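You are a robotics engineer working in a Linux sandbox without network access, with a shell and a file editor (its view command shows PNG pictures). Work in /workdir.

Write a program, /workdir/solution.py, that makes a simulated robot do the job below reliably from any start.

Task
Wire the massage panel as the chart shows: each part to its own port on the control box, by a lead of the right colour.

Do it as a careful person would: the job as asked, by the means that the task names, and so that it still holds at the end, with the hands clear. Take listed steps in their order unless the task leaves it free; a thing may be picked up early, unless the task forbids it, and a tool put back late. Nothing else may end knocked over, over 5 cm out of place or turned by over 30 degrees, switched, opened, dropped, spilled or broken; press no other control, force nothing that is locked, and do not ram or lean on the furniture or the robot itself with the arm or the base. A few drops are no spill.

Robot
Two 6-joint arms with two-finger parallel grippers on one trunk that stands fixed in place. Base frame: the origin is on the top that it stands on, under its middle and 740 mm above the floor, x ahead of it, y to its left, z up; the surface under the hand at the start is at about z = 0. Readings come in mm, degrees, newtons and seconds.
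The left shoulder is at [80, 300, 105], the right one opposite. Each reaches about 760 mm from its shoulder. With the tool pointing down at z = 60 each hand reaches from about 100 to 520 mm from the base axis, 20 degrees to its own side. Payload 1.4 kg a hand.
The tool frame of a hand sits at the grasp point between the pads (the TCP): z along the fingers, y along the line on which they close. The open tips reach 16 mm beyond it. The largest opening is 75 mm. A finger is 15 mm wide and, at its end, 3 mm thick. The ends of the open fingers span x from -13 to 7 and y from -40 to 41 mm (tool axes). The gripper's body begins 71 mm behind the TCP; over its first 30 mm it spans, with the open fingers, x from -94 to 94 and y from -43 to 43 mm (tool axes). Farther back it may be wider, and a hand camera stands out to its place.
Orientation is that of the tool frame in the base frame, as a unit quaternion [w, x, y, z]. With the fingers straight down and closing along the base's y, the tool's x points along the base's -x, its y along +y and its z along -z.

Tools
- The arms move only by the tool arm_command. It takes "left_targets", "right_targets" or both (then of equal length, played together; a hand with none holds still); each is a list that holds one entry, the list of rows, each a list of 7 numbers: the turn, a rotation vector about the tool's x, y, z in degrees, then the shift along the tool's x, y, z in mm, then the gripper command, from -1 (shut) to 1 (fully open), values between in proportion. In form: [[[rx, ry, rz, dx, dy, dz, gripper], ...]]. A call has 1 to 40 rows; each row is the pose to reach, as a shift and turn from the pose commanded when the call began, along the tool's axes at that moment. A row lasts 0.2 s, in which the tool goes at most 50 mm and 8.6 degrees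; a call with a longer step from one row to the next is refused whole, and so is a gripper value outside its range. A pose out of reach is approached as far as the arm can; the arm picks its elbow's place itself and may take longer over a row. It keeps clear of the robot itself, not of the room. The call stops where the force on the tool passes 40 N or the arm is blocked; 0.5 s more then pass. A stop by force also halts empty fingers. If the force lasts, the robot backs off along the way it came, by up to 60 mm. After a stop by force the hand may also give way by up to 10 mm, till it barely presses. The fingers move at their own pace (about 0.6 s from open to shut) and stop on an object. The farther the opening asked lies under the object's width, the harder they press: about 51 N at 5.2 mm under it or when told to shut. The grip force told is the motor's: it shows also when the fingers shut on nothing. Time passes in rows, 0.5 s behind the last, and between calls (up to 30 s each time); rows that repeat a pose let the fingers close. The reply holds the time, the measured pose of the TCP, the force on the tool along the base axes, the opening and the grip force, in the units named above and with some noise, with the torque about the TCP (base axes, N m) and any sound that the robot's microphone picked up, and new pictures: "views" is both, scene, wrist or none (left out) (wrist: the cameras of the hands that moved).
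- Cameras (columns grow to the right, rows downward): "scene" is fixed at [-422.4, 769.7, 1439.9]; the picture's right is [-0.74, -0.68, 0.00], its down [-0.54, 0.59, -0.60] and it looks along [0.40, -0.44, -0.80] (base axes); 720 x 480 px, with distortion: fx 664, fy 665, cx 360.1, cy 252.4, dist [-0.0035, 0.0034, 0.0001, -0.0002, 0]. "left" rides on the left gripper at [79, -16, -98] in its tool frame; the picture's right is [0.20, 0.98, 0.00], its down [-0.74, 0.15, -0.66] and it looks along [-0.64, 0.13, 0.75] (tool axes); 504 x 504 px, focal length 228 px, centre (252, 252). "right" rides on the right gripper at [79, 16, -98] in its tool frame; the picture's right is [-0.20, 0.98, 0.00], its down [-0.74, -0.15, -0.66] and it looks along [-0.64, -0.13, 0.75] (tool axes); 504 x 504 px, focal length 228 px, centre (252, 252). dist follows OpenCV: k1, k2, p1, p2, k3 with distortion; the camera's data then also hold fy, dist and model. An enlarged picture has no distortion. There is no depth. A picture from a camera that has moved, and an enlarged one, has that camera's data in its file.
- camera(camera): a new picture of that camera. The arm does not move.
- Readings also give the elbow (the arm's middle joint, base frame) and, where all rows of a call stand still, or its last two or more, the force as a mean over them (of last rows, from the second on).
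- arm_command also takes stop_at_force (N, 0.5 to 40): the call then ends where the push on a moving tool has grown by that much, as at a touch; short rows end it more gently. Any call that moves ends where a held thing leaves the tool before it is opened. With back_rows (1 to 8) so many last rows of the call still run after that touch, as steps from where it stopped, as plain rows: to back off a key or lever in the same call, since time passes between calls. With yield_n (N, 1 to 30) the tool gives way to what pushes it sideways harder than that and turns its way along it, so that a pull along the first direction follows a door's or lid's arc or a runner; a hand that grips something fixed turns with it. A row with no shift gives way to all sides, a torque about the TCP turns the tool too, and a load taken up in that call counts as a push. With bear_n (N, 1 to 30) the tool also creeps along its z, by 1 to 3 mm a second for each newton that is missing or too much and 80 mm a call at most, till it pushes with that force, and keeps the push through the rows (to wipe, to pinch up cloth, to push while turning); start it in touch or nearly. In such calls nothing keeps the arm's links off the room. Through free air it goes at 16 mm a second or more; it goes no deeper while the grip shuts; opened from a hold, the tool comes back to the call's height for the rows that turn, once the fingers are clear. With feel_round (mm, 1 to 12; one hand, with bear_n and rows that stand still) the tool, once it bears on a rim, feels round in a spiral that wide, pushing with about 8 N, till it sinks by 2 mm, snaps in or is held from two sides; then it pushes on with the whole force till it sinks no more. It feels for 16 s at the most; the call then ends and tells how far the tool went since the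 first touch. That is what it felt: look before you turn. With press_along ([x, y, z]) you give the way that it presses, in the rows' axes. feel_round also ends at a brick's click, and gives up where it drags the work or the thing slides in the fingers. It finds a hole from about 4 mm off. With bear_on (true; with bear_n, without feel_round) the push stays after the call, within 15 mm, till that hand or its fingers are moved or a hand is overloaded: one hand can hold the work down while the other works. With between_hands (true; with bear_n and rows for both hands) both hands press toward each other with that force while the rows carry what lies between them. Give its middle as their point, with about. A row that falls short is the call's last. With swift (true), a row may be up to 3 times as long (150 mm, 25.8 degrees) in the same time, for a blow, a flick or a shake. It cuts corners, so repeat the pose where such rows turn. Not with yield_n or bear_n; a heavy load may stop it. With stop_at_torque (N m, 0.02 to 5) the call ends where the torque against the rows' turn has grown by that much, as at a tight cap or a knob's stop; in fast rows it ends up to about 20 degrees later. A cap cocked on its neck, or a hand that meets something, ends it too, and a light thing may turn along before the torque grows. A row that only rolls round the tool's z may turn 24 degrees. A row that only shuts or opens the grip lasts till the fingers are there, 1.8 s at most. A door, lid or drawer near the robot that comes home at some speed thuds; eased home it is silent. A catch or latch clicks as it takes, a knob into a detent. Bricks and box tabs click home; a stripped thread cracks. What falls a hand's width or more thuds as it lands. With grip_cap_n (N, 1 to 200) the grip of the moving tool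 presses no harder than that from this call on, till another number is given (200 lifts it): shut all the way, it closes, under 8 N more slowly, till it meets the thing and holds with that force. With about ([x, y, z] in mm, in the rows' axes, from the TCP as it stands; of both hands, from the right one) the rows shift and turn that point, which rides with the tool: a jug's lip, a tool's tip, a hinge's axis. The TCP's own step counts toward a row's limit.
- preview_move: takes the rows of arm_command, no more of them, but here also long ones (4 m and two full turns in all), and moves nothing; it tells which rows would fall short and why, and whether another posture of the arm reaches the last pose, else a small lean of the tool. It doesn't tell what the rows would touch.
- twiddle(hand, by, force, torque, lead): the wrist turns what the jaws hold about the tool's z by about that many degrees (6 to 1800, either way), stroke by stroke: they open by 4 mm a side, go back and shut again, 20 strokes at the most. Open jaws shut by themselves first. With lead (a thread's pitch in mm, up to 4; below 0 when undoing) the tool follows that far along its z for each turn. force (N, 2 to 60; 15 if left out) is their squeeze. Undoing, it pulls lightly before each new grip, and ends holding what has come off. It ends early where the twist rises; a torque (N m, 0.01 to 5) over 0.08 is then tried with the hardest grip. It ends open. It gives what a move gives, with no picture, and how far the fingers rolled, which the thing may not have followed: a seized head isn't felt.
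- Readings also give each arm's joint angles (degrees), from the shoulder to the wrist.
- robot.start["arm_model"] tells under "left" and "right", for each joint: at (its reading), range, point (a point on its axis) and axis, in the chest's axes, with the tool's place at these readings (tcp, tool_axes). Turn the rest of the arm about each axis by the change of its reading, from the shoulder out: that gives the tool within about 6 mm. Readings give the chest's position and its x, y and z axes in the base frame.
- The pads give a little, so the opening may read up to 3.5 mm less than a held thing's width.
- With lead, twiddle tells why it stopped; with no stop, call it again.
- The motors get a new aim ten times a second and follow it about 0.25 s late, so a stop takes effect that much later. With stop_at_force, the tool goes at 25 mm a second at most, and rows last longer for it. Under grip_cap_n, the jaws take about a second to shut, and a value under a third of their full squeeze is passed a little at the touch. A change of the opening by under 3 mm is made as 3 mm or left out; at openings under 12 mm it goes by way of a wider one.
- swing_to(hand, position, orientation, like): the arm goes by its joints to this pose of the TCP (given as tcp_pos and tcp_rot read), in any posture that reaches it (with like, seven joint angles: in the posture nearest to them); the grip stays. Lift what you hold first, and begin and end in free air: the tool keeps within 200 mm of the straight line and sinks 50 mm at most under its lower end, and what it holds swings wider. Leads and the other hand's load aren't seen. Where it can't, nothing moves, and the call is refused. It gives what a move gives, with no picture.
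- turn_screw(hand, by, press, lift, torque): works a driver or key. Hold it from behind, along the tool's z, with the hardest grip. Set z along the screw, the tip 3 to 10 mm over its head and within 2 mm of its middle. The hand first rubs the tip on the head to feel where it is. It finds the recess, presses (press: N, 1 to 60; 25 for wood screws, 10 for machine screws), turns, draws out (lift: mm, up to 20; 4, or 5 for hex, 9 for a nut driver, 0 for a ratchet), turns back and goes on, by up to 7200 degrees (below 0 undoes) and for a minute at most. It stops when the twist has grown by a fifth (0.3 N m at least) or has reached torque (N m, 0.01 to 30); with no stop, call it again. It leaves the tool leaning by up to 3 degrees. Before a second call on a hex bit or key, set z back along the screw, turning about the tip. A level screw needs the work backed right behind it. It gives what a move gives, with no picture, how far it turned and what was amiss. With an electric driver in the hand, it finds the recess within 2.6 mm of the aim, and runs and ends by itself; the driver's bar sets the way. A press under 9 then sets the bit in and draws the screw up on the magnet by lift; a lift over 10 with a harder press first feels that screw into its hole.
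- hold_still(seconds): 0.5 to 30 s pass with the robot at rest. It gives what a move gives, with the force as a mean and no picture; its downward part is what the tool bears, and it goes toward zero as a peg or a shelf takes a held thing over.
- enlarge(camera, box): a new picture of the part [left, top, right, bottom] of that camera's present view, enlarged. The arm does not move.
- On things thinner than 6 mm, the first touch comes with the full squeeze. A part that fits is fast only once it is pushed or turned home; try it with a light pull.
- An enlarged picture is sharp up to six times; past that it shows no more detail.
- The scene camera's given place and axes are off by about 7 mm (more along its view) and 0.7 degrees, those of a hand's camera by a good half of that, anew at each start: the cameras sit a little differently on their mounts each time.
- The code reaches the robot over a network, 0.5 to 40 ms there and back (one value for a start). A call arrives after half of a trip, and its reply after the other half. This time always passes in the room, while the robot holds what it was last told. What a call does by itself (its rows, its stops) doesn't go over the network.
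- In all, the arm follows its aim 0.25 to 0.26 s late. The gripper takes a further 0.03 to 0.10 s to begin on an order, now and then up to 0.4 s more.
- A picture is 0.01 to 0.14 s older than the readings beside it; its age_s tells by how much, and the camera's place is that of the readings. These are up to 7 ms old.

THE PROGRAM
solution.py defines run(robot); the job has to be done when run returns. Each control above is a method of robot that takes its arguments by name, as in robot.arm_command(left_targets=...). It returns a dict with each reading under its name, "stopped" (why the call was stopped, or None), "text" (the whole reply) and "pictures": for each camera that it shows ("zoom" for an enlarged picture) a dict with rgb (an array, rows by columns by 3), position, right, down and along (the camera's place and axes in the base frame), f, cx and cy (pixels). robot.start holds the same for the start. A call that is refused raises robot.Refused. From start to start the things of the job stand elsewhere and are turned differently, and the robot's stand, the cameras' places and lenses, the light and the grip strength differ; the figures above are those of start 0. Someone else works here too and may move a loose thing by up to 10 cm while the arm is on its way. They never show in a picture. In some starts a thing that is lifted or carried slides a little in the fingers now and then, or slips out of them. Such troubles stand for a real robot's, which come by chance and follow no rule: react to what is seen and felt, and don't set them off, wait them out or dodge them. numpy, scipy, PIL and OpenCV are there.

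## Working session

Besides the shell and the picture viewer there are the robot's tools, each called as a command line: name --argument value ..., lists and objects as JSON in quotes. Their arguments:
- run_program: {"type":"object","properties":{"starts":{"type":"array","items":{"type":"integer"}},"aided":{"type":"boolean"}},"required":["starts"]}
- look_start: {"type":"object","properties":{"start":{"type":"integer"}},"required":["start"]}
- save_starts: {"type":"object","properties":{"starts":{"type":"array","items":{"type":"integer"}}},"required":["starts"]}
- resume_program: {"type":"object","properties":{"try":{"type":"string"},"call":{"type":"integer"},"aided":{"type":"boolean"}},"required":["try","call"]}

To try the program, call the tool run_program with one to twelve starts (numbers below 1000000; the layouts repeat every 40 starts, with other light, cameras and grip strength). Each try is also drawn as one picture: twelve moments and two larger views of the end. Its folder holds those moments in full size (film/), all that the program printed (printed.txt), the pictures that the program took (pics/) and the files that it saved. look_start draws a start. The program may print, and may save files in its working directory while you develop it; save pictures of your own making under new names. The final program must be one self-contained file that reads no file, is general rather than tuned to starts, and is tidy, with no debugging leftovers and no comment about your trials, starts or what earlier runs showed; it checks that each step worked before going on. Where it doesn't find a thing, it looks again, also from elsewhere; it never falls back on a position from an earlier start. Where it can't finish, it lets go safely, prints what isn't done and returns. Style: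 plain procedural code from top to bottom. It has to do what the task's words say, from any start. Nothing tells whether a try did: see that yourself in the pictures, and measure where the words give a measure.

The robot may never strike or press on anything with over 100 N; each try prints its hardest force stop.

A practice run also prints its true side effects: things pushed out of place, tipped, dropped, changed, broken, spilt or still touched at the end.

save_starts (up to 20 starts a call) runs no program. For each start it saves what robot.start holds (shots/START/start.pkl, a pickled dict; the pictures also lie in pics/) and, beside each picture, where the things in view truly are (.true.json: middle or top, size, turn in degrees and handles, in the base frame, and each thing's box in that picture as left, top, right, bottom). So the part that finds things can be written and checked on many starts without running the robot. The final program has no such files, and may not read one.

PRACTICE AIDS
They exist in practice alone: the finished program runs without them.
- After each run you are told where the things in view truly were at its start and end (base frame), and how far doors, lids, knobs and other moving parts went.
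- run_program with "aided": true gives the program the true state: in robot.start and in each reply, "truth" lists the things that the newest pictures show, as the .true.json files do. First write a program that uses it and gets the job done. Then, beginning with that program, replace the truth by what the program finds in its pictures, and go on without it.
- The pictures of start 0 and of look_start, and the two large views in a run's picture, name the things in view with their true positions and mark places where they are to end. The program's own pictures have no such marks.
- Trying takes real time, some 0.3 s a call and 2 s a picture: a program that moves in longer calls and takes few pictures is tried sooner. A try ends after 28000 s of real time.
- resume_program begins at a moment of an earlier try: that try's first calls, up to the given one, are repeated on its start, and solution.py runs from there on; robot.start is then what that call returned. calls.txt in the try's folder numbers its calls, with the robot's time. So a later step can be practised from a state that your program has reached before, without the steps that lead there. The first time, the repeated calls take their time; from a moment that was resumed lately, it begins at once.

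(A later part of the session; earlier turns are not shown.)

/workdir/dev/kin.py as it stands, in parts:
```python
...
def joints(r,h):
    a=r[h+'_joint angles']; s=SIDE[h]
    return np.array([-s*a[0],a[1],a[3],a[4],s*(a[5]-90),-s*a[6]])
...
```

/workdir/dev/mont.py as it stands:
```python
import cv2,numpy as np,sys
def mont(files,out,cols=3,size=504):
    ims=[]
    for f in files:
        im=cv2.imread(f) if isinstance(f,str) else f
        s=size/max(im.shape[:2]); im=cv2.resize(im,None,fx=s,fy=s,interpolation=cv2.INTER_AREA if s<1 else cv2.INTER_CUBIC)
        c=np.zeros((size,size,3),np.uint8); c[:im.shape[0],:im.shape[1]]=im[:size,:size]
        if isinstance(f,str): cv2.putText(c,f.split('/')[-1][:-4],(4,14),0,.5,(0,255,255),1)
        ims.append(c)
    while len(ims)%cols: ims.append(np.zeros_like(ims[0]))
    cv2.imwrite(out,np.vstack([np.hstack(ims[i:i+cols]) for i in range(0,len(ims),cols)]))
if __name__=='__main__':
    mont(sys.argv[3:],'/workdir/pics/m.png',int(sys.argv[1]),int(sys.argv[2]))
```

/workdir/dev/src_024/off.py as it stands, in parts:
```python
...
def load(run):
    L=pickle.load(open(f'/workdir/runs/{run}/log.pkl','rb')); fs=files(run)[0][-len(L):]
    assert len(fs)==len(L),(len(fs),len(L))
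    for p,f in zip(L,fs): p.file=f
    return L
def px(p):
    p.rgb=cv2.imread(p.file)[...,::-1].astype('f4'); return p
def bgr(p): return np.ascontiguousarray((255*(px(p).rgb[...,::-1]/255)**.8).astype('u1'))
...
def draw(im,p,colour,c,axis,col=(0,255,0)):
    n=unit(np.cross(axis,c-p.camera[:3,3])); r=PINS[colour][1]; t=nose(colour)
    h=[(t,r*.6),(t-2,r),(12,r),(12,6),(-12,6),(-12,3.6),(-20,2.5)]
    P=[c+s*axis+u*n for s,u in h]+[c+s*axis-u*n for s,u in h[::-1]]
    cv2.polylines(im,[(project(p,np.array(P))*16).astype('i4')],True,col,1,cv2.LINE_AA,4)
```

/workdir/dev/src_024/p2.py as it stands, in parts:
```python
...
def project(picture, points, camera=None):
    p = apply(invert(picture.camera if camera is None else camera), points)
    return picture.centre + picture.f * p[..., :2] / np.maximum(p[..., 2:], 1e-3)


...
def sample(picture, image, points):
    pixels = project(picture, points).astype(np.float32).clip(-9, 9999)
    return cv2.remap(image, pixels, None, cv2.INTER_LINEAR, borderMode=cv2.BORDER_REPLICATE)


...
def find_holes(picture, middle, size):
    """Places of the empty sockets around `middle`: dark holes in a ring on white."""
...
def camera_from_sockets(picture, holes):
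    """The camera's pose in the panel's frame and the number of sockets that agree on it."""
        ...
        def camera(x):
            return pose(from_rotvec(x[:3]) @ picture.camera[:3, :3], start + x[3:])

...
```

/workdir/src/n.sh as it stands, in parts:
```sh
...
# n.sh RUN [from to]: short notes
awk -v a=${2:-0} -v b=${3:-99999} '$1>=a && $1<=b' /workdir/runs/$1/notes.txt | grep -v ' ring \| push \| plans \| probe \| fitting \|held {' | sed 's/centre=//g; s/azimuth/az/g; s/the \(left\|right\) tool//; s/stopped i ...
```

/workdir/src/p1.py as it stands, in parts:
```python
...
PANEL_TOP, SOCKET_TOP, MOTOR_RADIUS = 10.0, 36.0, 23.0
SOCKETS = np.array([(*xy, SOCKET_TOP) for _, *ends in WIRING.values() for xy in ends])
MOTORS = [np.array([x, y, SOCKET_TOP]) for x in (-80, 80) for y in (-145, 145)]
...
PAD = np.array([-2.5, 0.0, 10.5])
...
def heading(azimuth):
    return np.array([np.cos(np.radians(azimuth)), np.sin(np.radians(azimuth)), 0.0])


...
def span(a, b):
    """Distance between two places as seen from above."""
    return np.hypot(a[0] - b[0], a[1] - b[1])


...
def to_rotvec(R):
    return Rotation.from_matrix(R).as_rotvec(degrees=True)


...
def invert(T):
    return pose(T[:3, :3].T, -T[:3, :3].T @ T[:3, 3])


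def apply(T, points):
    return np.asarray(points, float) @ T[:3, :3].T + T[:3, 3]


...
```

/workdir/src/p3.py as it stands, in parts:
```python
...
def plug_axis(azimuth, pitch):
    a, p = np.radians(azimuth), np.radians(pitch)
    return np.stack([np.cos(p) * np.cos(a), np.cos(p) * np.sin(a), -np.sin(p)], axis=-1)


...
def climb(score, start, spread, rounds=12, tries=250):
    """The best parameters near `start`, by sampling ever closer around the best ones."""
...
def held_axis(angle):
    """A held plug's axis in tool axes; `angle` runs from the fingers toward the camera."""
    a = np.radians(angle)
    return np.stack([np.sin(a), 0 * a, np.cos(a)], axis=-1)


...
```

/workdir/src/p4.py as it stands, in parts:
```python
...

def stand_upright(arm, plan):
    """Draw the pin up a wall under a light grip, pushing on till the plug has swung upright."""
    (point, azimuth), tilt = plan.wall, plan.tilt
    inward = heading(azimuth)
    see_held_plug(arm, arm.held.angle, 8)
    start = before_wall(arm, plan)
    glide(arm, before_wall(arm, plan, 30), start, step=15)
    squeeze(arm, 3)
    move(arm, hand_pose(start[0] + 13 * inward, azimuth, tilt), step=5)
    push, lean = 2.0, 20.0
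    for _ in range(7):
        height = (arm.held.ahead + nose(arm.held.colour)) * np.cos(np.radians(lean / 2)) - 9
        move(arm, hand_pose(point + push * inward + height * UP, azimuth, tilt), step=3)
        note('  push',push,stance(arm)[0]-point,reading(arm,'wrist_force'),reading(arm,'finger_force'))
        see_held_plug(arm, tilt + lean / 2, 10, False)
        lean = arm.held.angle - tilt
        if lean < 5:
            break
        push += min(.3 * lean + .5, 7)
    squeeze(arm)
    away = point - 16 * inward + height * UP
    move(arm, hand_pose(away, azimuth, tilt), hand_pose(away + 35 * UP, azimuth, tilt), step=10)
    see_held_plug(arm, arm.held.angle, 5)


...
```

```bash
cd /workdir; for s in 0 1 2 3 4 5 6 19; do echo "#### $s: hops $(grep -c ' hop ' runs/026_start$s/notes.txt) snaps $(grep -c 'feel.*snap' runs/026_start$s/notes.txt) feels $(grep -c 'feel' runs/026_start$s/notes.txt) short $(grep -c short runs/026_start$s/notes.txt)"; grep -h '=====\|TROUBLE\|FORCED\|STOP' runs/026_start$s/notes.txt | sed 's/===== //; s/ t [0-9.]*$//; s/TROUBLE/!!/; s/stopped in row//; s/(the readings.*//; s/; the commanded.*//' | cut -c1-90 | tr '\n' '|'; echo; done
```

```text
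#### 0: hops 15 snaps 3 feels 7 short 247
45 BATT 0|101 BATT 1|146 HAND 0|189 STOP  1 (right hand): the force on the tool passed its limit at 40 N |192 HAND 1|196 FORCED UNPLUG|258 !! the plug did not go in|272 HAND 0|335 !! no blue lead is in reach|339 HAND 0|426 !! no blue lead is in reach|430 HAND 0|518 !! no blue lead is in reach|522 HAND 0|609 !! no blue lead is in reach|613 HAND 0|694 STOP  2 (left hand): the force on the tool passed its limit at 53 N |694 !!  2 (left hand): the force on the tool passed its limit at 53 N |704 HAND 0|
#### 1: hops 29 snaps 11 feels 14 short 0
43 BATT 0|95 BATT 1|142 HAND 0|186 STOP  2 (right hand): the force on the tool passed its limit at 40 N |189 HAND 1|193 FORCED UNPLUG|221 HAND 1|266 M1 0|311 M1 1|322 !! the fingers missed the plug|326 M1 1|370 M2 0|495 !! the plug did not go in|507 M2 0|560 M2 1|565 FORCED UNPLUG|593 M2 1|633 STOP  1 (right hand): the force on the tool passed its limit at 42 N |641 M3 0|690 M3 1|705 STOP  1 (right hand): the force on the tool passed its limit at 40 N |705 !! the fingers missed the seated plug|709 M3 1|726 !! the plug sits badly in the fingers|738 M3 0|745 !! the plug can't be taken where it was seen|749 M3 0|758 STOP  1 (right hand): the force on the tool passed its limit at 47 N |758 !!  1 (right hand): the force on the tool passed its limit at 47 N |762 M3 0|
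#### 2: hops 53 snaps 3 feels 22 short 44
43 BATT 0|91 BATT 1|136 HAND 0|184 HAND 1|188 FORCED UNPLUG|283 !! the plug did not go in|295 HAND 0|378 !! the plug did not go in|389 HAND 0|464 !! the plug did not go in|475 HAND 0|603 !! the plug did not go in|614 HAND 0|638 !! the fingers missed the plug|645 HAND 0|742 !! the plug did not go in|753 HAND 0|
#### 3: hops 48 snaps 17 feels 21 short 0
43 BATT 0|90 BATT 1|137 HAND 0|181 HAND 1|186 FORCED UNPLUG|213 HAND 1|259 M1 0|303 M1 1|350 M2 0|397 M2 1|401 FORCED UNPLUG|425 STOP  1 (left hand): the force on the tool passed its limit at 40 N |428 M2 1|455 !! the plug is not in the fingers|459 M2 1|493 STOP  1 (left hand): the force on the tool passed its limit at 47 N |496 M2 1|543 M3 0|590 M3 1|636 HEAT 0|681 STOP  1 (left hand): the force on the tool passed its limit at 40 N |684 HEAT 1|729 M4 0|826 !! the plug did not go in|838 M4 0|845 !! the plug can't be taken where it was seen|849 M4 0|898 M4 1|
#### 4: hops 63 snaps 12 feels 30 short 0
43 BATT 0|92 BATT 1|138 HAND 0|185 HAND 1|189 FORCED UNPLUG|214 STOP  1 (right hand): the force on the tool passed its limit at 43 N |217 HAND 1|291 M1 0|401 !! the plug did not go in|412 M1 0|433 STOP  6 (left hand): the held thing left the tool|433 !!  6 (left hand): the held thing left the tool|437 M1 0|465 STOP  1 (left hand): the held thing left the tool|465 !!  1 (left hand): the held thing left the tool|469 M1 0|515 M1 1|560 M2 0|606 M2 1|609 FORCED UNPLUG|631 STOP  1 (right hand): the force on the tool passed its limit at 51 N |634 M2 1|678 M3 0|784 !! the plug did not go in|796 M3 0|847 M3 1|890 HEAT 0|1011 !! the plug did not go in|1023 HEAT 0|1098 !! the plug did not go in|1110 HEAT 0|
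#### 5: hops 59 snaps 10 feels 14 short 20
43 BATT 0|92 BATT 1|140 HAND 0|187 HAND 1|191 FORCED UNPLUG|218 HAND 1|265 M1 0|312 M1 1|358 M2 0|459 M2 1|464 FORCED UNPLUG|474 !! the plug sits badly in the fingers|486 M2 0|555 M2 1|601 M3 0|749 !! the plug did not go in|761 M3 0|849 !! the plug sits badly in the fingers|861 M3 0|871 !! the plug can't be taken where it was seen|875 M3 0|891 !! the fingers missed the plug|895 M3 0|912 !! the fingers missed the plug|916 M3 0|
#### 6: hops 55 snaps 7 feels 19 short 0
43 BATT 0|92 BATT 1|146 HAND 0|193 HAND 1|197 FORCED UNPLUG|225 HAND 1|281 M1 0|387 !! the plug did not go in|398 M1 0|561 !! the plug did not go in|572 M1 0|618 M1 1|661 STOP  1 (left hand): the force on the tool passed its limit at 40 N |668 M2 0|734 !! the plug sits badly in the fingers|746 M2 0|751 !! the plug can't be taken where it was seen|755 M2 0|760 !! the plug can't be taken where it was seen|764 M2 0|850 !! the plug did not go in|862 M2 0|
#### 19: hops 28 snaps 14 feels 14 short 421
29 BATT 0|74 BATT 1|120 HAND 0|166 HAND 1|170 FORCED UNPLUG|195 HAND 1|236 M1 0|279 M1 1|324 M2 0|368 M2 1|372 FORCED UNPLUG|398 M2 1|443 M3 0|487 M3 1|532 HEAT 0|572 HEAT 1|614 STOP  1 (left hand): the force on the tool passed its limit at 40 N |620 M4 0|684 !! no grey lead is in reach|694 M4 0|775 !! no grey lead is in reach|786 M4 0|869 !! no grey lead is in reach|880 M4 0|962 !! no grey lead is in reach|972 M4 0|1110 !! no grey lead is in reach|1120 M4 0|1200 !! no grey lead is in reach|1210 M4 0|
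```

```bash
cd /workdir; f(){ echo "## $1"; awk -v a=$2 -v b=$3 '$1>=a && $1<=b' runs/026_start$1/notes.txt | grep -v 'plans\| look \| probe \|short' | sed 's/centre=//g; s/azimuth/az/g' | cut -c1-150; }; f 6 300 345; f 4 310 350; f 2 196 240
```

```text
## 6
300   push 8.8 (-7.0 0.3 18.8) [1.00 -0.20 1.10] 7.1
301   held {angle=37.5 ahead=5.6 fit=1.5} tilt 20.7 [58]
302   push 15.4 (-13.8 0.4 18.6) [1.10 -0.20 0.00] 6.8
303   held {angle=38.3 ahead=5.6 fit=1.6} tilt 21.4 [58]
304   push 22.3 (-20.9 0.4 18.6) [1.7 -0.10 0.00] 7.1
305   held {angle=37.6 ahead=5.6 fit=1.6} tilt 20.8 [58]
306   push 29.0 (-27.0 0.6 18.5) [0.60 -0.50 0.70] 7.5
307   held {angle=37.3 ahead=5.6 fit=1.6} tilt 20.4 [58]
308   push 35.6 (-33.3 -0.1 18.7) [0.80 0.50 0.20] 7.0
309   held {angle=37.2 ahead=5.6 fit=1.6} tilt 20.2 [58]
310   push 42.2 (-39.5 -0.1 18.3) [0.70 -0.40 -0.30] 6.8
311   held {angle=38.1 ahead=5.6 fit=1.7} tilt 21.1 [58]
314   held {angle=40.6 ahead=6.2 fit=1.6} tilt 23.4 [58]
314  fitting {cost=20.0 az=-120 tilt=42.6}
321   held {angle=46.6 ahead=6.4 fit=1.6} tilt 4.1 [33]
323    ring (-9.3 1.8 0.0) 0.36
323   hop 0 aim (3.7 6.5 -4.5) tip (3.4 6.9 -3.3) miss (-9.5 2.4) [-0.90 0.90 2.4]
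326    ring (-9.6 0.7 0.0) 0.29
326   hop 1 aim (-5.8 8.9 -7.8) tip (-4.4 10.4 -3.9) miss (-1.3 -0.6) [-0.60 -2.8 8.2]
329    ring (-9.5 0.8 0.0) 0.28
329   hop 2 aim (-6.8 8.5 -7.8) tip (-5.4 9.3 -3.8) miss (-0.3 0.3) [1.30 -2.8 8.8]
330   feel (1.0 20.5 -16.7) [-0.60 -0.90 20.7] []
332   held {angle=35.2 ahead=11.0 fit=1.03} tilt 9.3 [65]
334   held {angle=38.6 ahead=-7.2 fit=0.77} tilt 22.7 [93]
338   push 2.0 (-1.6 -2.5 17.1) [1.00 -0.20 -0.10] 6.7
339   held {angle=25.0 ahead=-6.6 fit=1.10} tilt 8.2 [92]
340   push 5.5 (-4.2 -2.1 17.7) [1.10 0.30 -0.20] 7.1
341   held {angle=19.0 ahead=-7.0 fit=1.00} tilt 2.2 [92]
342   push 7.5 (-7.0 -2.1 17.8) [1.7 -1.30 0.20] 7.3
343   held {angle=18.5 ahead=-7.2 fit=0.99} tilt 1.7 [92]
## 4
310   held {angle=33.0 ahead=4.0 fit=1.6} tilt 14.1 [45]
311   push 7.3 (2.4 0.1 18.6) [2.8 0.60 2.4] 5.3
312   held {angle=34.0 ahead=4.0 fit=1.6} tilt 14.9 [45]
313   push 12.9 (-2.2 -0.2 18.2) [2.8 0.20 3.0] 5.4
314   held {angle=32.5 ahead=4.0 fit=1.5} tilt 13.1 [45]
315   push 18.0 (-7.9 -0.6 17.5) [0.90 0.00 3.0] 5.8
316   held {angle=31.8 ahead=3.6 fit=1.6} tilt 12.4 [46]
317   push 23.0 (-13.5 -1.4 17.3) [2.0 -0.50 2.5] 5.5
318   held {angle=31.4 ahead=3.4 fit=1.6} tilt 12.1 [48]
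319   push 27.8 (-21.1 0.1 16.5) [1.10 -0.10 2.8] 5.2
320   held {angle=32.2 ahead=3.2 fit=1.6} tilt 13.5 [49]
321   push 32.8 (-24.1 -1.1 16.4) [2.1 0.00 3.9] 5.5
322   held {angle=31.6 ahead=3.2 fit=1.5} tilt 12.5 [49]
325   held {angle=34.6 ahead=3.4 fit=1.8} tilt 17.3 [51]
325  fitting {cost=10.0 az=-120 tilt=36.6}
332   held {angle=34.2 ahead=2.8 fit=1.8} tilt 2.6 [32]
334    ring (-0.7 3.8 0.0) 0.32
334   hop 0 aim (3.7 6.5 -4.5) tip (4.8 6.5 -2.2) miss (-3.7 1.5) [1.5 -0.30 3.7]
337    ring (-0.4 4.8 0.0) 0.33
337   hop 1 aim (0.0 8.0 -6.7) tip (1.9 9.4 -2.3) miss (-0.4 -0.2) [0.50 0.10 4.8]
338   feel (1.2 11.1 -7.3) [-3.6 -5.7 27.8] [stops so far: 1, the hardest at 43 N]
340   held {angle=35.4 ahead=2.8 fit=1.7} tilt 1.8 [32]
342   held {angle=48.2 ahead=4.4 fit=1.8} tilt 31.7 [52]
346   push 2.0 (-1.7 -0.8 16.3) [0.20 0.80 -0.20] 4.3
347   held {angle=27.0 ahead=1.00 fit=1.37} tilt 9.9 [68]
348   push 5.5 (-6.2 -0.7 14.2) [1.40 -0.60 0.00] 4.1
349   held {angle=27.0 ahead=0.80 fit=1.43} tilt 10.1 [68]
350   push 9.0 (-9.7 -0.5 13.8) [0.70 0.00 -0.20] 4.5
## 2
197 [heard: pop]
198   held {angle=25.0 ahead=-0.60 fit=2.4} tilt 1.1 [1]
198 wall [(-80.0 -122.0 36.0) 270]
200   held {angle=25.0 ahead=-0.60 fit=2.6} tilt 7.2 [8]
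204   push 2.0 (2.3 -4.6 15.8) [-0.30 -0.70 -1.30] 7.6
205   held {angle=22.0 ahead=-0.80 fit=2.2} tilt 5.9 [10]
206   push 4.0 (2.8 -6.8 16.7) [-1.00 0.50 -1.00] 7.2
207   held {angle=20.5 ahead=-1.00 fit=2.2} tilt 4.4 [10]
210   held {angle=24.5 ahead=-0.60 fit=2.7} tilt 8.2 [10]
210  fitting {cost=0.00 az=-90 tilt=26.5}
219   held {angle=24.1 ahead=-0.40 fit=2.6} tilt 2.5 [0]
221    ring (-1.8 -8.6 0.0) 0.08
221   hop 0 aim (0.0 7.5 -4.5) tip (2.0 9.8 0.8) miss (-2.2 -10.9) [1.5 0.00 4.4]
224    ring (-1.7 -8.9 0.0) 0.10
224   hop 1 aim (-2.2 -3.4 -3.7) tip (0.4 -1.0 0.8) miss (-0.6 -0.2) [0.00 0.10 3.8]
225   feel (-3.1 0.4 -5.6) [-1.9 -7.4 26.1] []
227   held {angle=24.7 ahead=-0.40 fit=2.5} tilt 2.8 [1]
227  fitting {cost=0.00 az=-90 tilt=26.7}
231   held {angle=24.3 ahead=-0.40 fit=2.5} tilt 2.4 [1]
233    ring (-0.4 0.0 0.0) 0.09
233   hop 0 aim (0.0 7.5 -4.5) tip (1.6 8.3 0.4) miss (-1.7 -8.9) [0.20 0.40 7.4]
236    ring (6.3 3.5 0.0) 0.10
236   hop 1 aim (-1.7 -1.4 -4.1) tip (-0.0 0.7 0.5) miss (-0.1 -1.4) [0.30 0.30 4.9]
239    ring (-0.1 -5.6 0.0) 0.08
239   hop 2 aim (-1.8 -2.5 -4.1) tip (-0.8 0.7 3.9) miss (0.0 -6.6) [-0.40 -0.90 11.4]
```

```bash
cd /workdir; f(){ echo "## $1"; awk -v a=$2 -v b=$3 '$1>=a && $1<=b' runs/026_start$1/notes.txt | grep -v 'plans\| look \|short' | sed 's/centre=//g; s/azimuth/az/g' | cut -c1-170; }; f 6 282 300; f 4 292 310; python3 src/v.py 026_start6 286 302 5 264; cp pics/m.png pics/m1.png; python3 src/v.py 026_start4 296 312 5 264; cp pics/m.png pics/m2.png;  python3 src/v.py 026_start2 219 233 5 264; python3 -c "
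import cv2,numpy as np
cv2.imwrite('pics/m.png',np.vstack([cv2.imread(f'pics/{n}.png') for n in ('m1','m2','m')]))"
```

```text
## 6
285 pick {(-169.4 220.7 5.0) az=181.3 pitch=-1.6 fit=0.78} {cost=0.00 point=(-162.4 220.9 4.8) az=181.3 tilt=-15 gap=28.0 back=7}
288   probe (1.2 0.4 -0.1) [3.3 -1.5 4.1]
290   gap 11.0 55.0
292   held {angle=75.4 ahead=7.6 fit=2.1} tilt 90.4 [90]
292 wall [(-57.0 145.0 36.0) 180]
294   held {angle=77.0 ahead=7.6 fit=2.3} tilt 60.3 [60]
298   push 2.0 (-0.8 1.1 20.3) [1.00 0.40 0.20] 7.2
299   held {angle=38.0 ahead=5.6 fit=1.37} tilt 20.9 [58]
300   push 8.8 (-7.0 0.3 18.8) [1.00 -0.20 1.10] 7.1
## 4
295 pick {(-169.4 221.2 5.1) az=178.3 pitch=0.07 fit=0.78} {cost=0.00 point=(-162.4 221.0 5.1) az=178.3 tilt=-15 gap=28.0 back=7}
299   probe (-0.6 -1.3 -0.7) [2.7 1.30 7.7]
301   gap 11.1 53.5
303   held {angle=71.9 ahead=6.2 fit=2.2} tilt 86.9 [90]
303 wall [(-57.0 145.0 36.0) 180]
305   held {angle=75.9 ahead=6.2 fit=2.2} tilt 59.3 [59]
309   push 2.0 (7.0 0.5 18.3) [1.40 0.90 1.6] 5.9
310   held {angle=33.0 ahead=4.0 fit=1.6} tilt 14.1 [45]
```

View /workdir/pics/m.png

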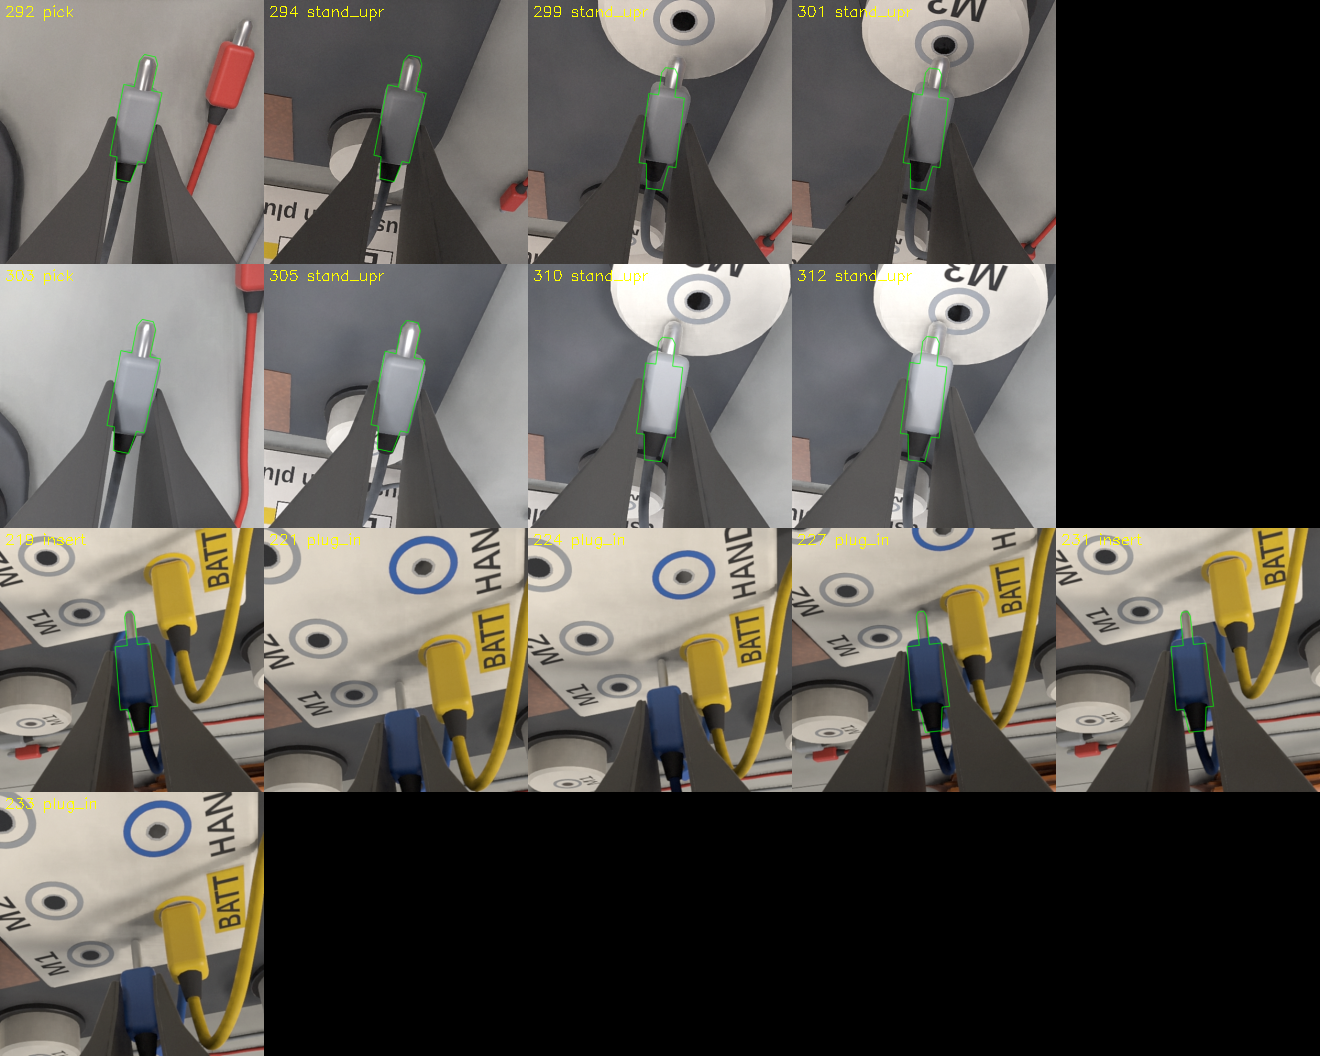

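```bash
cd /workdir; cat > src/pan.py <<'E'
exec(open('/workdir/src/off.py').read())
# pan.py RUN: where the panel shows in each check picture, and true seated plugs
run=sys.argv[1]; last=None
for p in load(run):
    T=[t for t in p.truth if t['centre'][2]>44 and t['centre'][2]<52 and t.get('tilt',90)<8 or (t['centre'][2]>44 and t['centre'][2]<52 and t.get('tilt',90)>172)]
    s=' '.join(f"{t['name'][0]}({t['centre'][0]:.0f},{t['centre'][1]:.0f},{t['centre'][2]:.0f})" for t in T if t['name'][0]=='y')
    if s and s!=last: print(p.call,s,end=' | '); last=s
print()
E
for s in 0 1 2 3 4 5 6 19; do echo "## $s"; python3 src/pan.py 026_start$s | cut -c1-700; done; python3 src/v.py 026_start2 scene 180 230 4 330; cp pics/m.png pics/m1.png;  python3 src/v.py 026_start0 scene 185 230 4 330;  python3 -c "
import cv2,numpy as np
cv2.imwrite('pics/m.png',np.vstack([cv2.imread(f'pics/{n}.png') for n in ('m1','m')]))"
```

```text
## 0

## 1
71 y(311,151,47) | 
## 2

## 3

## 4

## 5

## 6

## 19
```

View /workdir/pics/m.png

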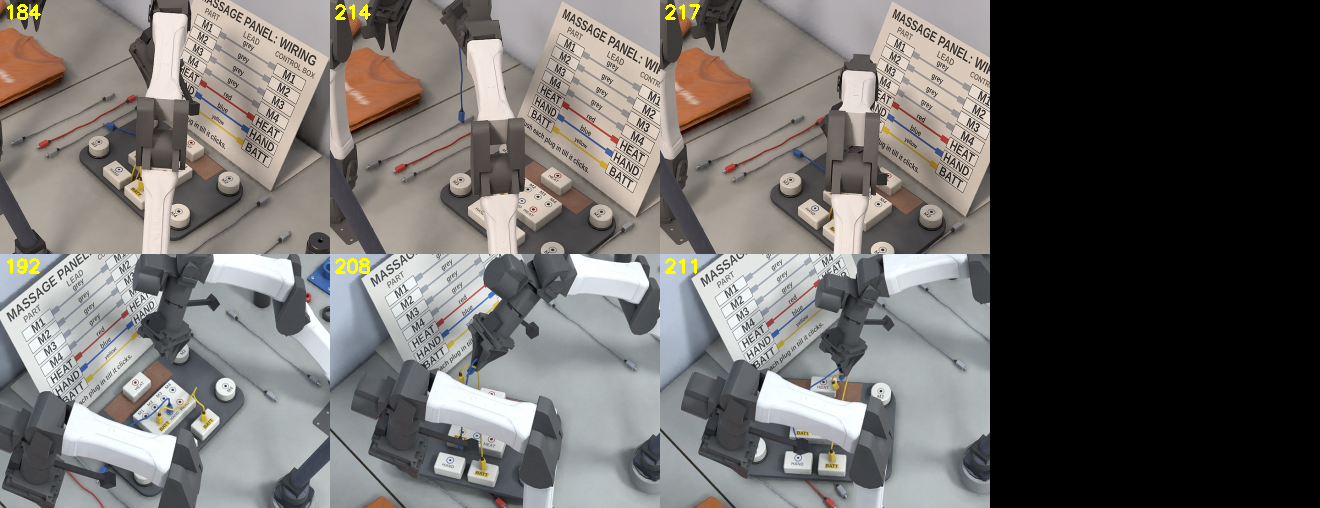

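```bash
cd /workdir; f(){ echo "## $1"; awk -v a=$2 -v b=$3 '$1>=a && $1<=b' runs/026_start$1/notes.txt | grep -v 'plans\| look \|short\|free\| ring \|fitting\|wall' | sed 's/centre=//g; s/azimuth/az/g' | cut -c1-130; }; f 2 178 199; f 0 189 214; f 4 186 214; f 6 193 222; f 1 189 218; python3 - <<'E'
exec(open('/workdir/src/off.py').read())
for s in (0,1,2,3,4,5,6,19):
    print('##',s,end=' ')
    for p in load(f'026_start{s}'):
        if p.by=='second_end' and p.tag=='check_sockets':
            px(p); cam,n=camera_from_sockets(p,find_holes(p,(0,0),(400,480)))
            if cam is None: print(p.call,'-',end=' | '); continue
            D=p.camera@invert(cam); print(p.call,n,apply(D,[0,0,36]).round(0)[:2],'%.0f'%to_rotvec(D[:3,:3])[2],end=' | ')
    print()
E
```

```text
## 2
179   hop 2 aim (0.2 -2.7 -3.6) tip (0.6 -2.0 -1.5) miss (-0.1 3.8) [-0.60 0.00 2.3]
180 [heard: snap]
180   feel (-2.6 -0.5 -17.3) [-3.1 -6.6 25.8] [heard: snap]
184 ===== HAND 1 t 266.7
188 FORCED UNPLUG
197 [heard: pop]
198   held {angle=25.0 ahead=-0.60 fit=2.4} tilt 1.1 [1]
## 0
189 STOP stopped in row 1 (right hand): the force on the tool passed its limit at 40 N (the readings are from after the stop); the
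192 ===== HAND 1 t 270.5
196 FORCED UNPLUG
204 [heard: pop]
205   held {angle=20.0 ahead=2.6 fit=1.9} tilt 2.1 []
206 [heard: pop]
## 4
189 FORCED UNPLUG
198 [heard: pop]
199   held {angle=23.1 ahead=1.00 fit=2.5} tilt 1.2 [1]
207   held {angle=22.7 ahead=1.20 fit=2.5} tilt 2.3 [0]
209   hop 0 aim (0.0 7.5 -4.5) tip (-0.3 6.3 0.4) miss (0.3 -7.7) [-0.10 0.00 7.7]
212   hop 1 aim (0.3 -0.2 -4.1) tip (0.5 -1.2 -2.9) miss (0.2 4.5) [0.40 0.40 2.9]
213 [heard: snap]
213   feel (-2.8 0.4 -16.6) [-2.9 -5.3 24.8] [heard: snap]
214 STOP stopped in row 1 (right hand): the force on the tool passed its limit at 43 N (the readings are from after the stop); the
## 6
193 ===== HAND 1 t 275.9
197 FORCED UNPLUG
206 [heard: pop]
207   held {angle=20.7 ahead=1.8 fit=2.4} tilt 1.8 []
215   held {angle=21.1 ahead=1.8 fit=2.5} tilt 1.6 []
217   hop 0 aim (0.0 7.5 -4.5) tip (-0.2 6.2 0.6) miss (-0.8 -8.3) [0.80 0.40 9.0]
220   hop 1 aim (-0.8 -0.8 -3.9) tip (-0.5 -1.7 -2.2) miss (0.3 4.0) [2.2 1.6 3.1]
221 [heard: snap]
221   feel (-3.0 0.1 -16.8) [-2.5 -4.4 24.6] [heard: snap]
## 1
189 ===== HAND 1 t 275.8
193 FORCED UNPLUG
200 [heard: pop]
201   held {angle=20.5 ahead=2.8 fit=2.5} tilt 2.2 [0]
211   held {angle=20.9 ahead=2.8 fit=2.5} tilt 1.9 [0]
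213   hop 0 aim (0.0 7.5 -4.5) tip (-1.1 7.3 0.7) miss (0.5 -8.6) [0.00 -0.40 9.1]
216   hop 1 aim (0.5 -1.1 -3.8) tip (0.2 -0.9 -2.2) miss (0.1 3.9) [0.30 0.80 3.3]
217 [heard: snap]
217   feel (-2.9 0.2 -16.5) [-2.5 -5.6 26.6] [heard: snap stops so far: 1, the hardest at 40 N]
## 0 146 10 [2. 1.] 0 | 
## 1 142 10 [2. 0.] 0 | 266 8 [ 1. -1.] 0 | 370 7 [ 1. -0.] 0 | 641 5 [2. 0.] 0 | 
## 2 136 11 [1. 2.] 0 | 
## 3 137 10 [ 1. -1.] -0 | 259 8 [ 1. -1.] -0 | 350 6 [ 1. -1.] -0 | 543 5 [1. 0.] -0 | 636 - | 729 - | 946 - | 
## 4 138 11 [1. 1.] 0 | 291 8 [1. 4.] -1 | 560 7 [1. 5.] -1 | 678 5 [1. 5.] -1 | 890 - | 
## 5 140 11 [2. 2.] 0 | 265 8 [1. 0.] 0 | 358 7 [1. 0.] 0 | 601 6 [3. 1.] 0 | 
## 6 146 10 [1. 1.] 0 | 281 8 [-7.  2.] 1 | 668 7 [-8.  2.] 1 | 
## 19 120 11 [ 0. -0.] 0 | 236 6 [ 0. -0.] -0 | 324 6 [0. 0.] -0 | 443 6 [0. 0.] -0 | 532 - | 620 - | 
```

```bash
cd /workdir; cat > src/piv.py <<'E'
import re,sys,glob
for run in sys.argv[1:]:
    L=open(f'/workdir/runs/{run}/notes.txt').read().split('\n'); print('##',run); cur=None; name=''; prev=''
    for i,l in enumerate(L):
        if '=====' in l: name=' '.join(l.split()[2:4])
        m=re.search(r'push (\S+) \((\S+) (\S+) (\S+)\) \[.*\] (\S+)',l)
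        h=re.search(r'angle=(\S+) ahead=(\S+) fit=(\S+)} tilt (\S+) \[(\d*)',l)
        if m:
            if float(m[1])==2.0: cur=f'{l.split()[0]} {name} g{m[5]} [{prev}]'; n=0
            n+=1
        elif h:
            prev=f'{float(h[4]):.0f}/{h[5]} a{float(h[2]):.0f} f{float(h[3]):.1f}'
            if cur is not None:
                if ' push ' in L[i-1]:
                    if n<3: cur+=' '+prev.replace(' ','')
                else: print(cur,f'n{n} =>',prev); cur=None
E
python3 src/piv.py 026_start1 026_start3 026_start5 026_start19
```

```text
## 026_start1
62 BATT 0 g4.5 [64/58 a6 f2.8] 15/30a3f2.5 11/20a2f2.4 n5 => 2/8 a-0 f2.7
118 BATT 1 g5.2 [70/ a6 f2.7] 15/a4f2.2 2/a2f2.2 n2 => 3/ a2 f2.7
162 HAND 0 g5.9 [62/59 a7 f2.8] 10/15a4f2.3 4/8a4f2.4 n3 => 2/5 a4 f2.6
241 HAND 1 g5.3 [53/ a7 f2.5] 7/a5f2.4 4/a5f2.4 n3 => 2/ a4 f2.7
285 M1 0 g5.2 [61/59 a8 f2.2] 15/19a6f2.0 8/10a6f2.1 n3 => 0/3 a5 f2.4
345 M1 1 g4.8 [59/59 a7 f2.4] 9/12a5f2.1 4/6a4f2.1 n3 => 0/2 a3 f2.4
388 M2 0 g5.3 [60/59 a7 f2.3] 20/51a5f1.7 20/52a5f1.6 n7 => 19/52 a5 f1.9
427 M2 0 g6.3 [14/91 a-7 f1.2] 23/90a3f1.3 23/90a3f1.3 n5 => 3/90 a6 f1.1
456 M2 0 g6.3 [24/90 a3 f1.0] 22/90a3f1.3 26/90a4f1.2 n4 => 2/90 a6 f1.1
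526 M2 0 g5.1 [58/58 a7 f2.4] 15/27a5f1.9 8/16a4f1.9 n5 => 4/10 a1 f2.2
615 M2 1 g4.7 [61/60 a7 f2.5] 9/13a5f2.1 5/8a4f1.9 n3 => 3/7 a3 f2.6
661 M3 0 g5.4 [68/69 a6 f2.3] 14/21a3f2.1 7/11a2f2.1 n3 => 1/3 a1 f2.3
## 026_start3
64 BATT 0 g5.8 [60/ a6 f2.6] 9/a4f2.5 0/a3f2.4 n2 => 1/ a3 f2.7
112 BATT 1 g6.5 [59/ a5 f2.9] 13/a4f2.3 4/a4f2.3 n3 => 2/ a3 f2.7
154 HAND 0 g6.2 [61/ a7 f2.8] 10/a5f2.4 4/a4f2.3 n3 => 2/ a4 f2.7
235 HAND 1 g6.3 [65/ a6 f2.7] 8/a4f2.3 2/a4f2.3 n2 => 4/ a4 f2.7
276 M1 0 g4.8 [62/60 a7 f2.3] 12/16a5f2.1 3/6a5f2.1 n3 => 1/4 a4 f2.4
326 M1 1 g6.4 [50/51 a6 f2.6] 9/10a5f2.1 3/4a5f2.1 n2 => 2/4 a4 f2.7
370 M2 0 g6.6 [61/59 a7 f2.3] 14/21a5f2.1 7/11a5f2.1 n3 => 2/5 a4 f2.4
448 M2 1 g5.9 [28/54 a7 f1.8] 12/22a4f2.1 9/18a4f2.1 n3 => 3/0 a0 f2.3
518 M2 1 g6.5 [39/44 a7 f2.6] 10/12a6f2.1 3/4a5f2.0 n3 => 0/3 a4 f2.7
560 M3 0 g6.0 [62/60 a7 f2.3] 12/18a5f2.1 6/10a4f2.1 n3 => 2/6 a4 f2.4
610 M3 1 g5.9 [60/54 a5 f2.5] 13/19a4f2.0 5/10a3f1.9 n3 => 3/7 a2 f2.3
655 HEAT 0 g5.7 [61/59 a7 f2.7] 12/24a5f1.1 14/19a10f1.2 n3 => 12/16 a5 f2.8
705 HEAT 1 g6.1 [59/61 a5 f2.5] 7/8a5f2.3 2/3a5f2.3 n2 => 3/5 a5 f2.7
752 M4 0 g5.7 [63/59 a7 f2.3] 23/34a4f1.3 6/31a4f1.4 n3 => 14/34 a5 f2.0
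872 M4 0 g6.0 [30/28 a7 f2.4] 13/12a7f2.0 5/5a7f2.1 n3 => 3/3 a7 f2.4
922 M4 1 g5.6 [67/62 a7 f2.5] 10/18a4f1.9 3/9a3f1.9 n3 => 4/10 a3 f2.2
## 026_start5
64 BATT 0 g5.2 [63/ a5 f2.9] 13/a3f2.4 4/a2f2.4 n3 => 2/ a2 f2.7
114 BATT 1 g5.5 [62/ a7 f2.8] 16/a4f2.3 8/a4f2.2 n3 => 1/ a3 f2.8
160 HAND 0 g5.4 [62/ a8 f2.8] 8/a5f2.4 4/a5f2.4 n3 => 2/ a5 f2.7
240 HAND 1 g5.0 [50/ a2 f2.5] 9/a2f2.4 5/a1f2.3 n3 => 4/ a1 f2.5
284 M1 0 g6.0 [60/59 a8 f2.2] 16/21a6f2.0 12/16a6f2.0 n4 => 6/4 a3 f2.3
333 M1 1 g5.3 [67/64 a6 f2.3] 7/9a4f2.1 5/6a4f2.0 n3 => 2/3 a4 f2.4
375 M2 0 g5.6 [63/59 a6 f2.2] 24/39a5f1.9 24/39a5f1.9 n7 => 23/28 a3 f2.3
430 M2 0 g5.6 [24/28 a3 f2.3] 13/19a3f2.0 10/15a2f2.0 n4 => 4/8 a1 f2.4
506 M2 0 g5.5 [71/73 a6 f1.9] 14/24a3f1.9 10/15a2f1.9 n3 => 2/9 a0 f2.4
576 M2 1 g4.6 [62/55 a6 f2.5] 13/16a4f2.1 5/12a3f2.0 n3 => 4/9 a2 f2.6
622 M3 0 g4.9 [59/59 a6 f2.2] 10/47a4f1.6 7/48a3f1.5 n7 => 20/54 a3 f1.7
663 M3 0 g7.2 [19/71 a5 f1.5] 10/74a-0f1.9 8/74a-0f1.4 n2 => 8/74 a0 f1.3
784 M3 0 g7.2 [80/78 a7 f2.3] 7/78a8f1.4 7/78a8f1.5 n3 => 14/78 a5 f1.8
## 026_start19
48 BATT 0 g5.2 [69/ a7 f2.6] 12/a4f2.1 0/a3f2.3 n2 => 1/ a3 f2.6
95 BATT 1 g4.7 [60/ a7 f2.6] 9/a4f2.4 5/a4f2.2 n3 => 3/ a3 f2.6
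139 HAND 0 g5.2 [62/ a7 f2.7] 9/a5f2.4 3/a5f2.4 n3 => 2/ a4 f2.7
214 HAND 1 g5.4 [49/ a6 f2.3] 6/a5f2.3 2/a5f2.3 n2 => 3/ a5 f2.7
253 M1 0 g5.2 [60/59 a7 f2.2] 15/17a6f2.1 4/6a5f2.2 n3 => 1/4 a4 f2.5
301 M1 1 g4.8 [40/49 a8 f2.1] 8/6a8f2.0 2/1a7f1.9 n2 => 5/4 a7 f2.4
342 M2 0 g5.2 [56/58 a7 f2.2] 14/16a5f2.1 5/7a5f2.1 n3 => 1/4 a4 f2.4
418 M2 1 g5.6 [52/52 a6 f2.6] 10/12a4f2.0 7/6a4f1.9 n3 => 1/2 a3 f2.7
461 M3 0 g5.5 [61/59 a7 f2.2] 14/16a5f2.1 5/8a4f2.1 n3 => 4/7 a4 f2.4
506 M3 1 g5.8 [49/52 a4 f2.3] 12/13a3f1.9 5/5a2f1.8 n4 => 1/2 a1 f2.2
549 HEAT 0 g5.5 [61/59 a7 f2.7] 2/18a8f1.5 n1 => 14/19 a6 f2.6
594 HEAT 1 g6.0 [55/56 a7 f2.4] 10/9a6f2.3 2/2a6f2.3 n3 => 1/2 a6 f2.7
```

```bash
cd /workdir; cat > src/w.py <<'E'
exec(open('/workdir/src/off.py').read())
# w.py cols size RUN:call,call ...
cols,size=map(int,sys.argv[1:3]); ims=[]
def circ(im,p,c,r):
    P=np.array([c+r*heading(a) for a in range(0,360,10)])
    if apply(invert(p.camera),P)[:,2].min()>20: cv2.polylines(im,[(project(p,P)*16).clip(-1e5,1e5).astype('i4')],True,(255,0,255),1,cv2.LINE_AA,4)
for spec in sys.argv[3:]:
    run,calls=spec.split(':'); run=glob.glob(f'/workdir/runs/{run}')[0].split('/')[-1]
    calls=[c for x in calls.split(',') for c in (range(int(x.split('-')[0]),int(x.split('-')[-1])+1))]
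    for p in load(run):
        if p.call not in calls: continue
        im=bgr(p)
        if hasattr(p,'held'): draw(im,p,p.held[0],apply(p.tool,p.held[2]),p.tool[:3,:3]@held_axis(p.held[3]))
        if hasattr(p,'found'):
            for q in p.found[4]: draw(im,p,p.found[0],q.centre,plug_axis(q.azimuth,q.pitch))
        for m in MOTORS: circ(im,p,m,MOTOR_RADIUS)
        for s in SOCKETS: circ(im,p,s,7.7)
        im=cv2.resize(im,(size,size),interpolation=cv2.INTER_AREA); cv2.putText(im,f'{run[9:]} {p.call} {p.by[:8]}',(4,16),0,.5,(0,255,255),1); ims.append(im)
while len(ims)%cols: ims.append(0*ims[0])
cv2.imwrite('/workdir/pics/m.png',np.vstack([np.hstack(ims[i:i+cols]) for i in range(0,len(ims),cols)]))
E
python3 src/w.py 4 320 026_start1:389,527 026_start5:376,623,431 026_start3:753,371 026_start19:343; for x in "1 388" "1 526" "5 375" "5 622" "5 430" "3 752" "3 370" "19 342"; do set -- $x; grep "^$2 " runs/026_start$1/notes.txt; done
```

```text
388   push 2.0 (0.4 -0.1 18.6) [1.10 -0.10 1.30] 5.3
526   push 2.0 (8.0 2.9 18.5) [2.5 0.90 -0.20] 5.1
375   push 2.0 (7.0 -1.0 20.7) [1.40 0.80 0.90] 5.6
622   push 2.0 (6.9 1.9 17.8) [1.8 0.30 0.90] 4.9
430   push 2.0 (6.9 0.9 17.1) [0.80 2.2 0.60] 5.6
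752   push 2.0 (11.6 -4.6 21.4) [3.4 0.10 0.40] 5.7
370   push 2.0 (8.1 0.3 18.8) [2.3 -0.80 0.50] 6.6
342   push 2.0 (9.4 0.1 20.4) [3.7 0.20 -0.20] 5.2
```

View /workdir/pics/m.png

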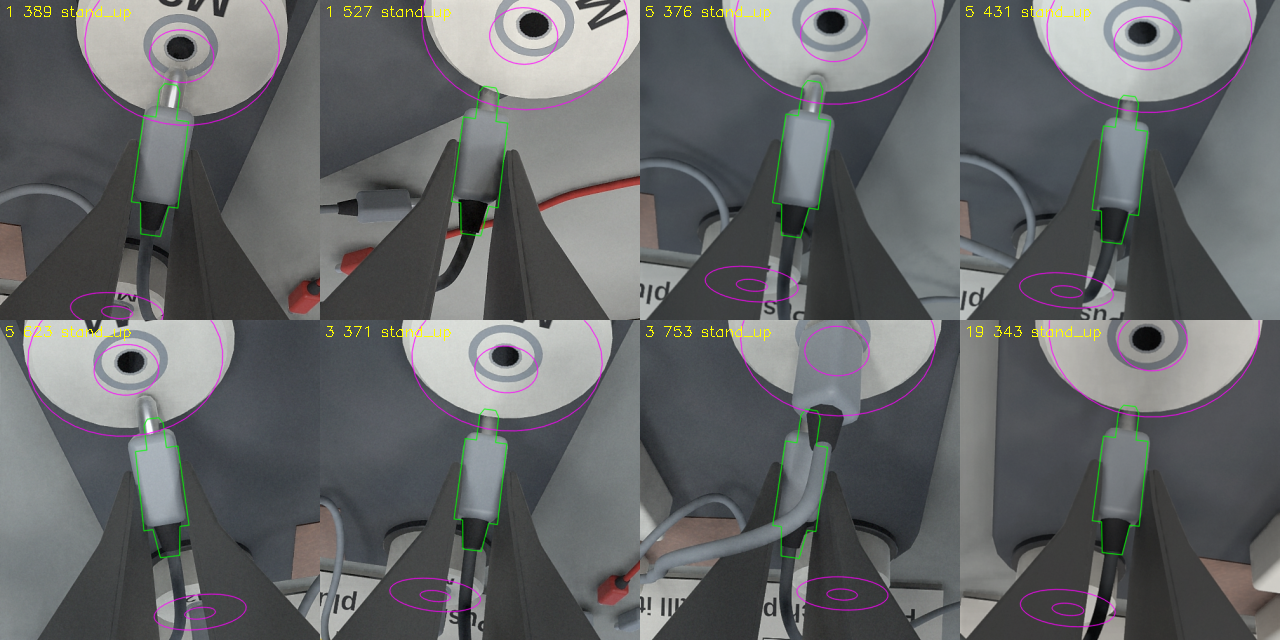

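```bash
cd /workdir; cat > src/mot.py <<'E'
exec(open('/workdir/src/off.py').read())
def motor_fit(p):
    px(p); img=np.log(cv2.GaussianBlur(p.rgb.min(axis=2),(0,0),1.2)+8)
    m=min(MOTORS,key=lambda m:span(m,p.tool[:3,3])); sp=np.array([heading(a) for a in range(0,360,5)])
    def sc(x,w=.6):
        c=m+x[:,None,:3]; f=lambda r:sample(p,img,c+r*sp)
        e=lambda v:(v.clip(0)/(v.clip(0)+.2)).mean(1)
        return e(f(6.7-w)-f(6.7+w))+e(f(8.7+w)-f(8.7-w))+e(f(23-w)-f(23+w))
    x,s=climb(lambda x:sc(x,1),[0,0,0],[3,3,4],14,400); x,s=climb(lambda x:sc(x,.4),x,[1,1,2],12,400)
    return x,s
for spec in sys.argv[1:]:
    run,calls=spec.split(':'); calls=[c for x in calls.split(',') for c in (range(int(x.split('-')[0]),int(x.split('-')[-1])+1))]
    for p in load(run):
        if p.call in calls and p.by in('stand_upright',):
            x,s=motor_fit(p); print(run,p.call,p.arm,x.round(1),'%.2f'%s,'pad',apply(p.tool,PAD).round(1),'q',p.joints.round(0),[ (t['centre'],t.get('tilt')) for t in p.truth if np.linalg.norm(t['centre']+p.error[6:9]*0-apply(p.tool,PAD)+p.error[6:9])<45])
E
python3 src/mot.py 026_start1:384-404,527-531 026_start5:376-380,623-627 026_start3:371-376 026_start19:343-347
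```

```text
026_start1 384 left [10.1  4.1 23.2] 0.12 pad [-28.7 144.8  88.8] q [-24.   3. 106.  54.   6. -22.] [([347.0, 177.0, 86.0], 59)]
026_start1 389 left [-3.5 -0.8  0.8] 1.46 pad [-56.5 144.6  54.8] q [-27.  -2. 119.  46.   7. -24.] [([321.0, 178.0, 52.0], 51)]
026_start1 391 left [-3.8 -0.6  1.3] 1.29 pad [-63.3 145.   53.9] q [-27.  -3. 120.  46.   7. -25.] [([314.0, 178.0, 51.0], 52)]
026_start1 393 left [-9.4 -1.   5.3] 1.00 pad [-70.  144.2  53.8] q [-28.  -5. 121.  46.   7. -26.] [([307.0, 177.0, 50.0], 52)]
026_start1 395 left [-9.5 -1.1  5.5] 0.88 pad [-75.7 143.8  53.7] q [-28.  -6. 122.  46.   7. -26.] [([301.0, 177.0, 50.0], 52)]
026_start1 397 left [-10.5  -1.2   5.6] 0.90 pad [-82.9 143.5  53.9] q [-29.  -7. 124.  46.   7. -27.] [([294.0, 176.0, 50.0], 52)]
026_start1 399 left [-10.5  -1.1   5.3] 0.77 pad [-88.9 142.8  53.6] q [-30.  -8. 125.  47.   8. -28.] [([288.0, 176.0, 50.0], 52)]
026_start1 401 left [-11.4  -1.1   5.7] 0.87 pad [-94.9 143.2  53.7] q [-30.  -9. 126.  47.   8. -28.] [([282.0, 177.0, 50.0], 52)]
026_start1 404 left [23.4  2.  37.5] 0.37 pad [-39.2 143.9  88.3] q [-25.   0. 109.  53.   6. -23.] [([337.0, 176.0, 85.0], 52)]
026_start1 527 left [-3.8 -1.7 -0.2] 1.34 pad [-55.7 164.1  54.5] q [-25.  -1. 117.  54.  17. -68.] [([329.0, 199.0, 48.0], 27)]
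026_start1 529 left [-4.  -1.7 -0.2] 1.58 pad [-60.5 159.9  54.2] q [-26.  -1. 117.  55.  17. -70.] [([327.0, 197.0, 46.0], 16)]
026_start1 531 left [-3.6 -1.8 -0.5] 1.55 pad [-62.6 156.9  53.5] q [-27.  -1. 118.  55.  17. -70.] [([326.0, 196.0, 46.0], 12)]
026_start5 376 left [-4.2 -1.7  0.2] 1.35 pad [-50.5 144.2  56.5] q [-27.  -1. 118.  46.  11. -28.] [([329.0, 179.0, 53.0], 39)]
026_start5 378 left [-3.2 -2.1 -0.3] 1.62 pad [-55.5 143.2  56. ] q [-27.  -2. 119.  46.  11. -28.] [([324.0, 178.0, 53.0], 39)]
026_start5 380 left [-3.5 -2.  -0.2] 1.42 pad [-62.  143.   55.9] q [-28.  -4. 121.  45.  11. -29.] [([318.0, 178.0, 53.0], 39)]
026_start5 623 right [-2.3  1.6 -0.2] 1.65 pad [ -50.4 -142.9   53.6] q [ 37.   7. 110.  48. -12.  37.] [([327.0, -112.0, 51.0], 47)]
026_start5 625 right [-2.7  1.3 -0.5] 1.58 pad [ -53.1 -143.1   53. ] q [ 37.   6. 111.  47. -12.  37.] [([325.0, -112.0, 51.0], 48)]
026_start5 627 right [-2.9  1.7 -0.5] 1.51 pad [ -55.1 -142.6   52.5] q [ 38.   6. 111.  47. -12.  38.] [([323.0, -111.0, 51.0], 48)]
026_start3 371 left [-4.7 -1.2 -0. ] 1.69 pad [-49.7 145.2  54.7] q [-29.   7. 110.  44.   9. -31.] [([370.0, 144.0, 49.0], 21)]
026_start3 373 left [-4.6 -1.6 -0.8] 1.69 pad [-54.5 144.6  54. ] q [-30.   6. 111.  43.  10. -32.] [([367.0, 144.0, 49.0], 11)]
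026_start3 375 left [-4.4 -1.5 -0.6] 1.62 pad [-58.6 144.9  53.3] q [-30.   6. 112.  43.  10. -32.] [([365.0, 144.0, 48.0], 3)]
026_start19 343 left [-2.  -1.7  1.1] 1.29 pad [ -47.6 -144.8   56.1] q [-14.  -6. 123.  44.   5. -10.] [([333.0, 243.0, 50.0], 16)]
026_start19 345 left [-1.2 -1.5  0.3] 1.65 pad [ -52.2 -144.8   55. ] q [-14.  -7. 125.  44.   5. -10.] [([330.0, 243.0, 49.0], 7)]
026_start19 347 left [-1.4 -1.7  0.1] 1.65 pad [ -54.8 -144.9   55.1] q [-14.  -8. 125.  44.   5. -10.] [([329.0, 243.0, 49.0], 2)]
```

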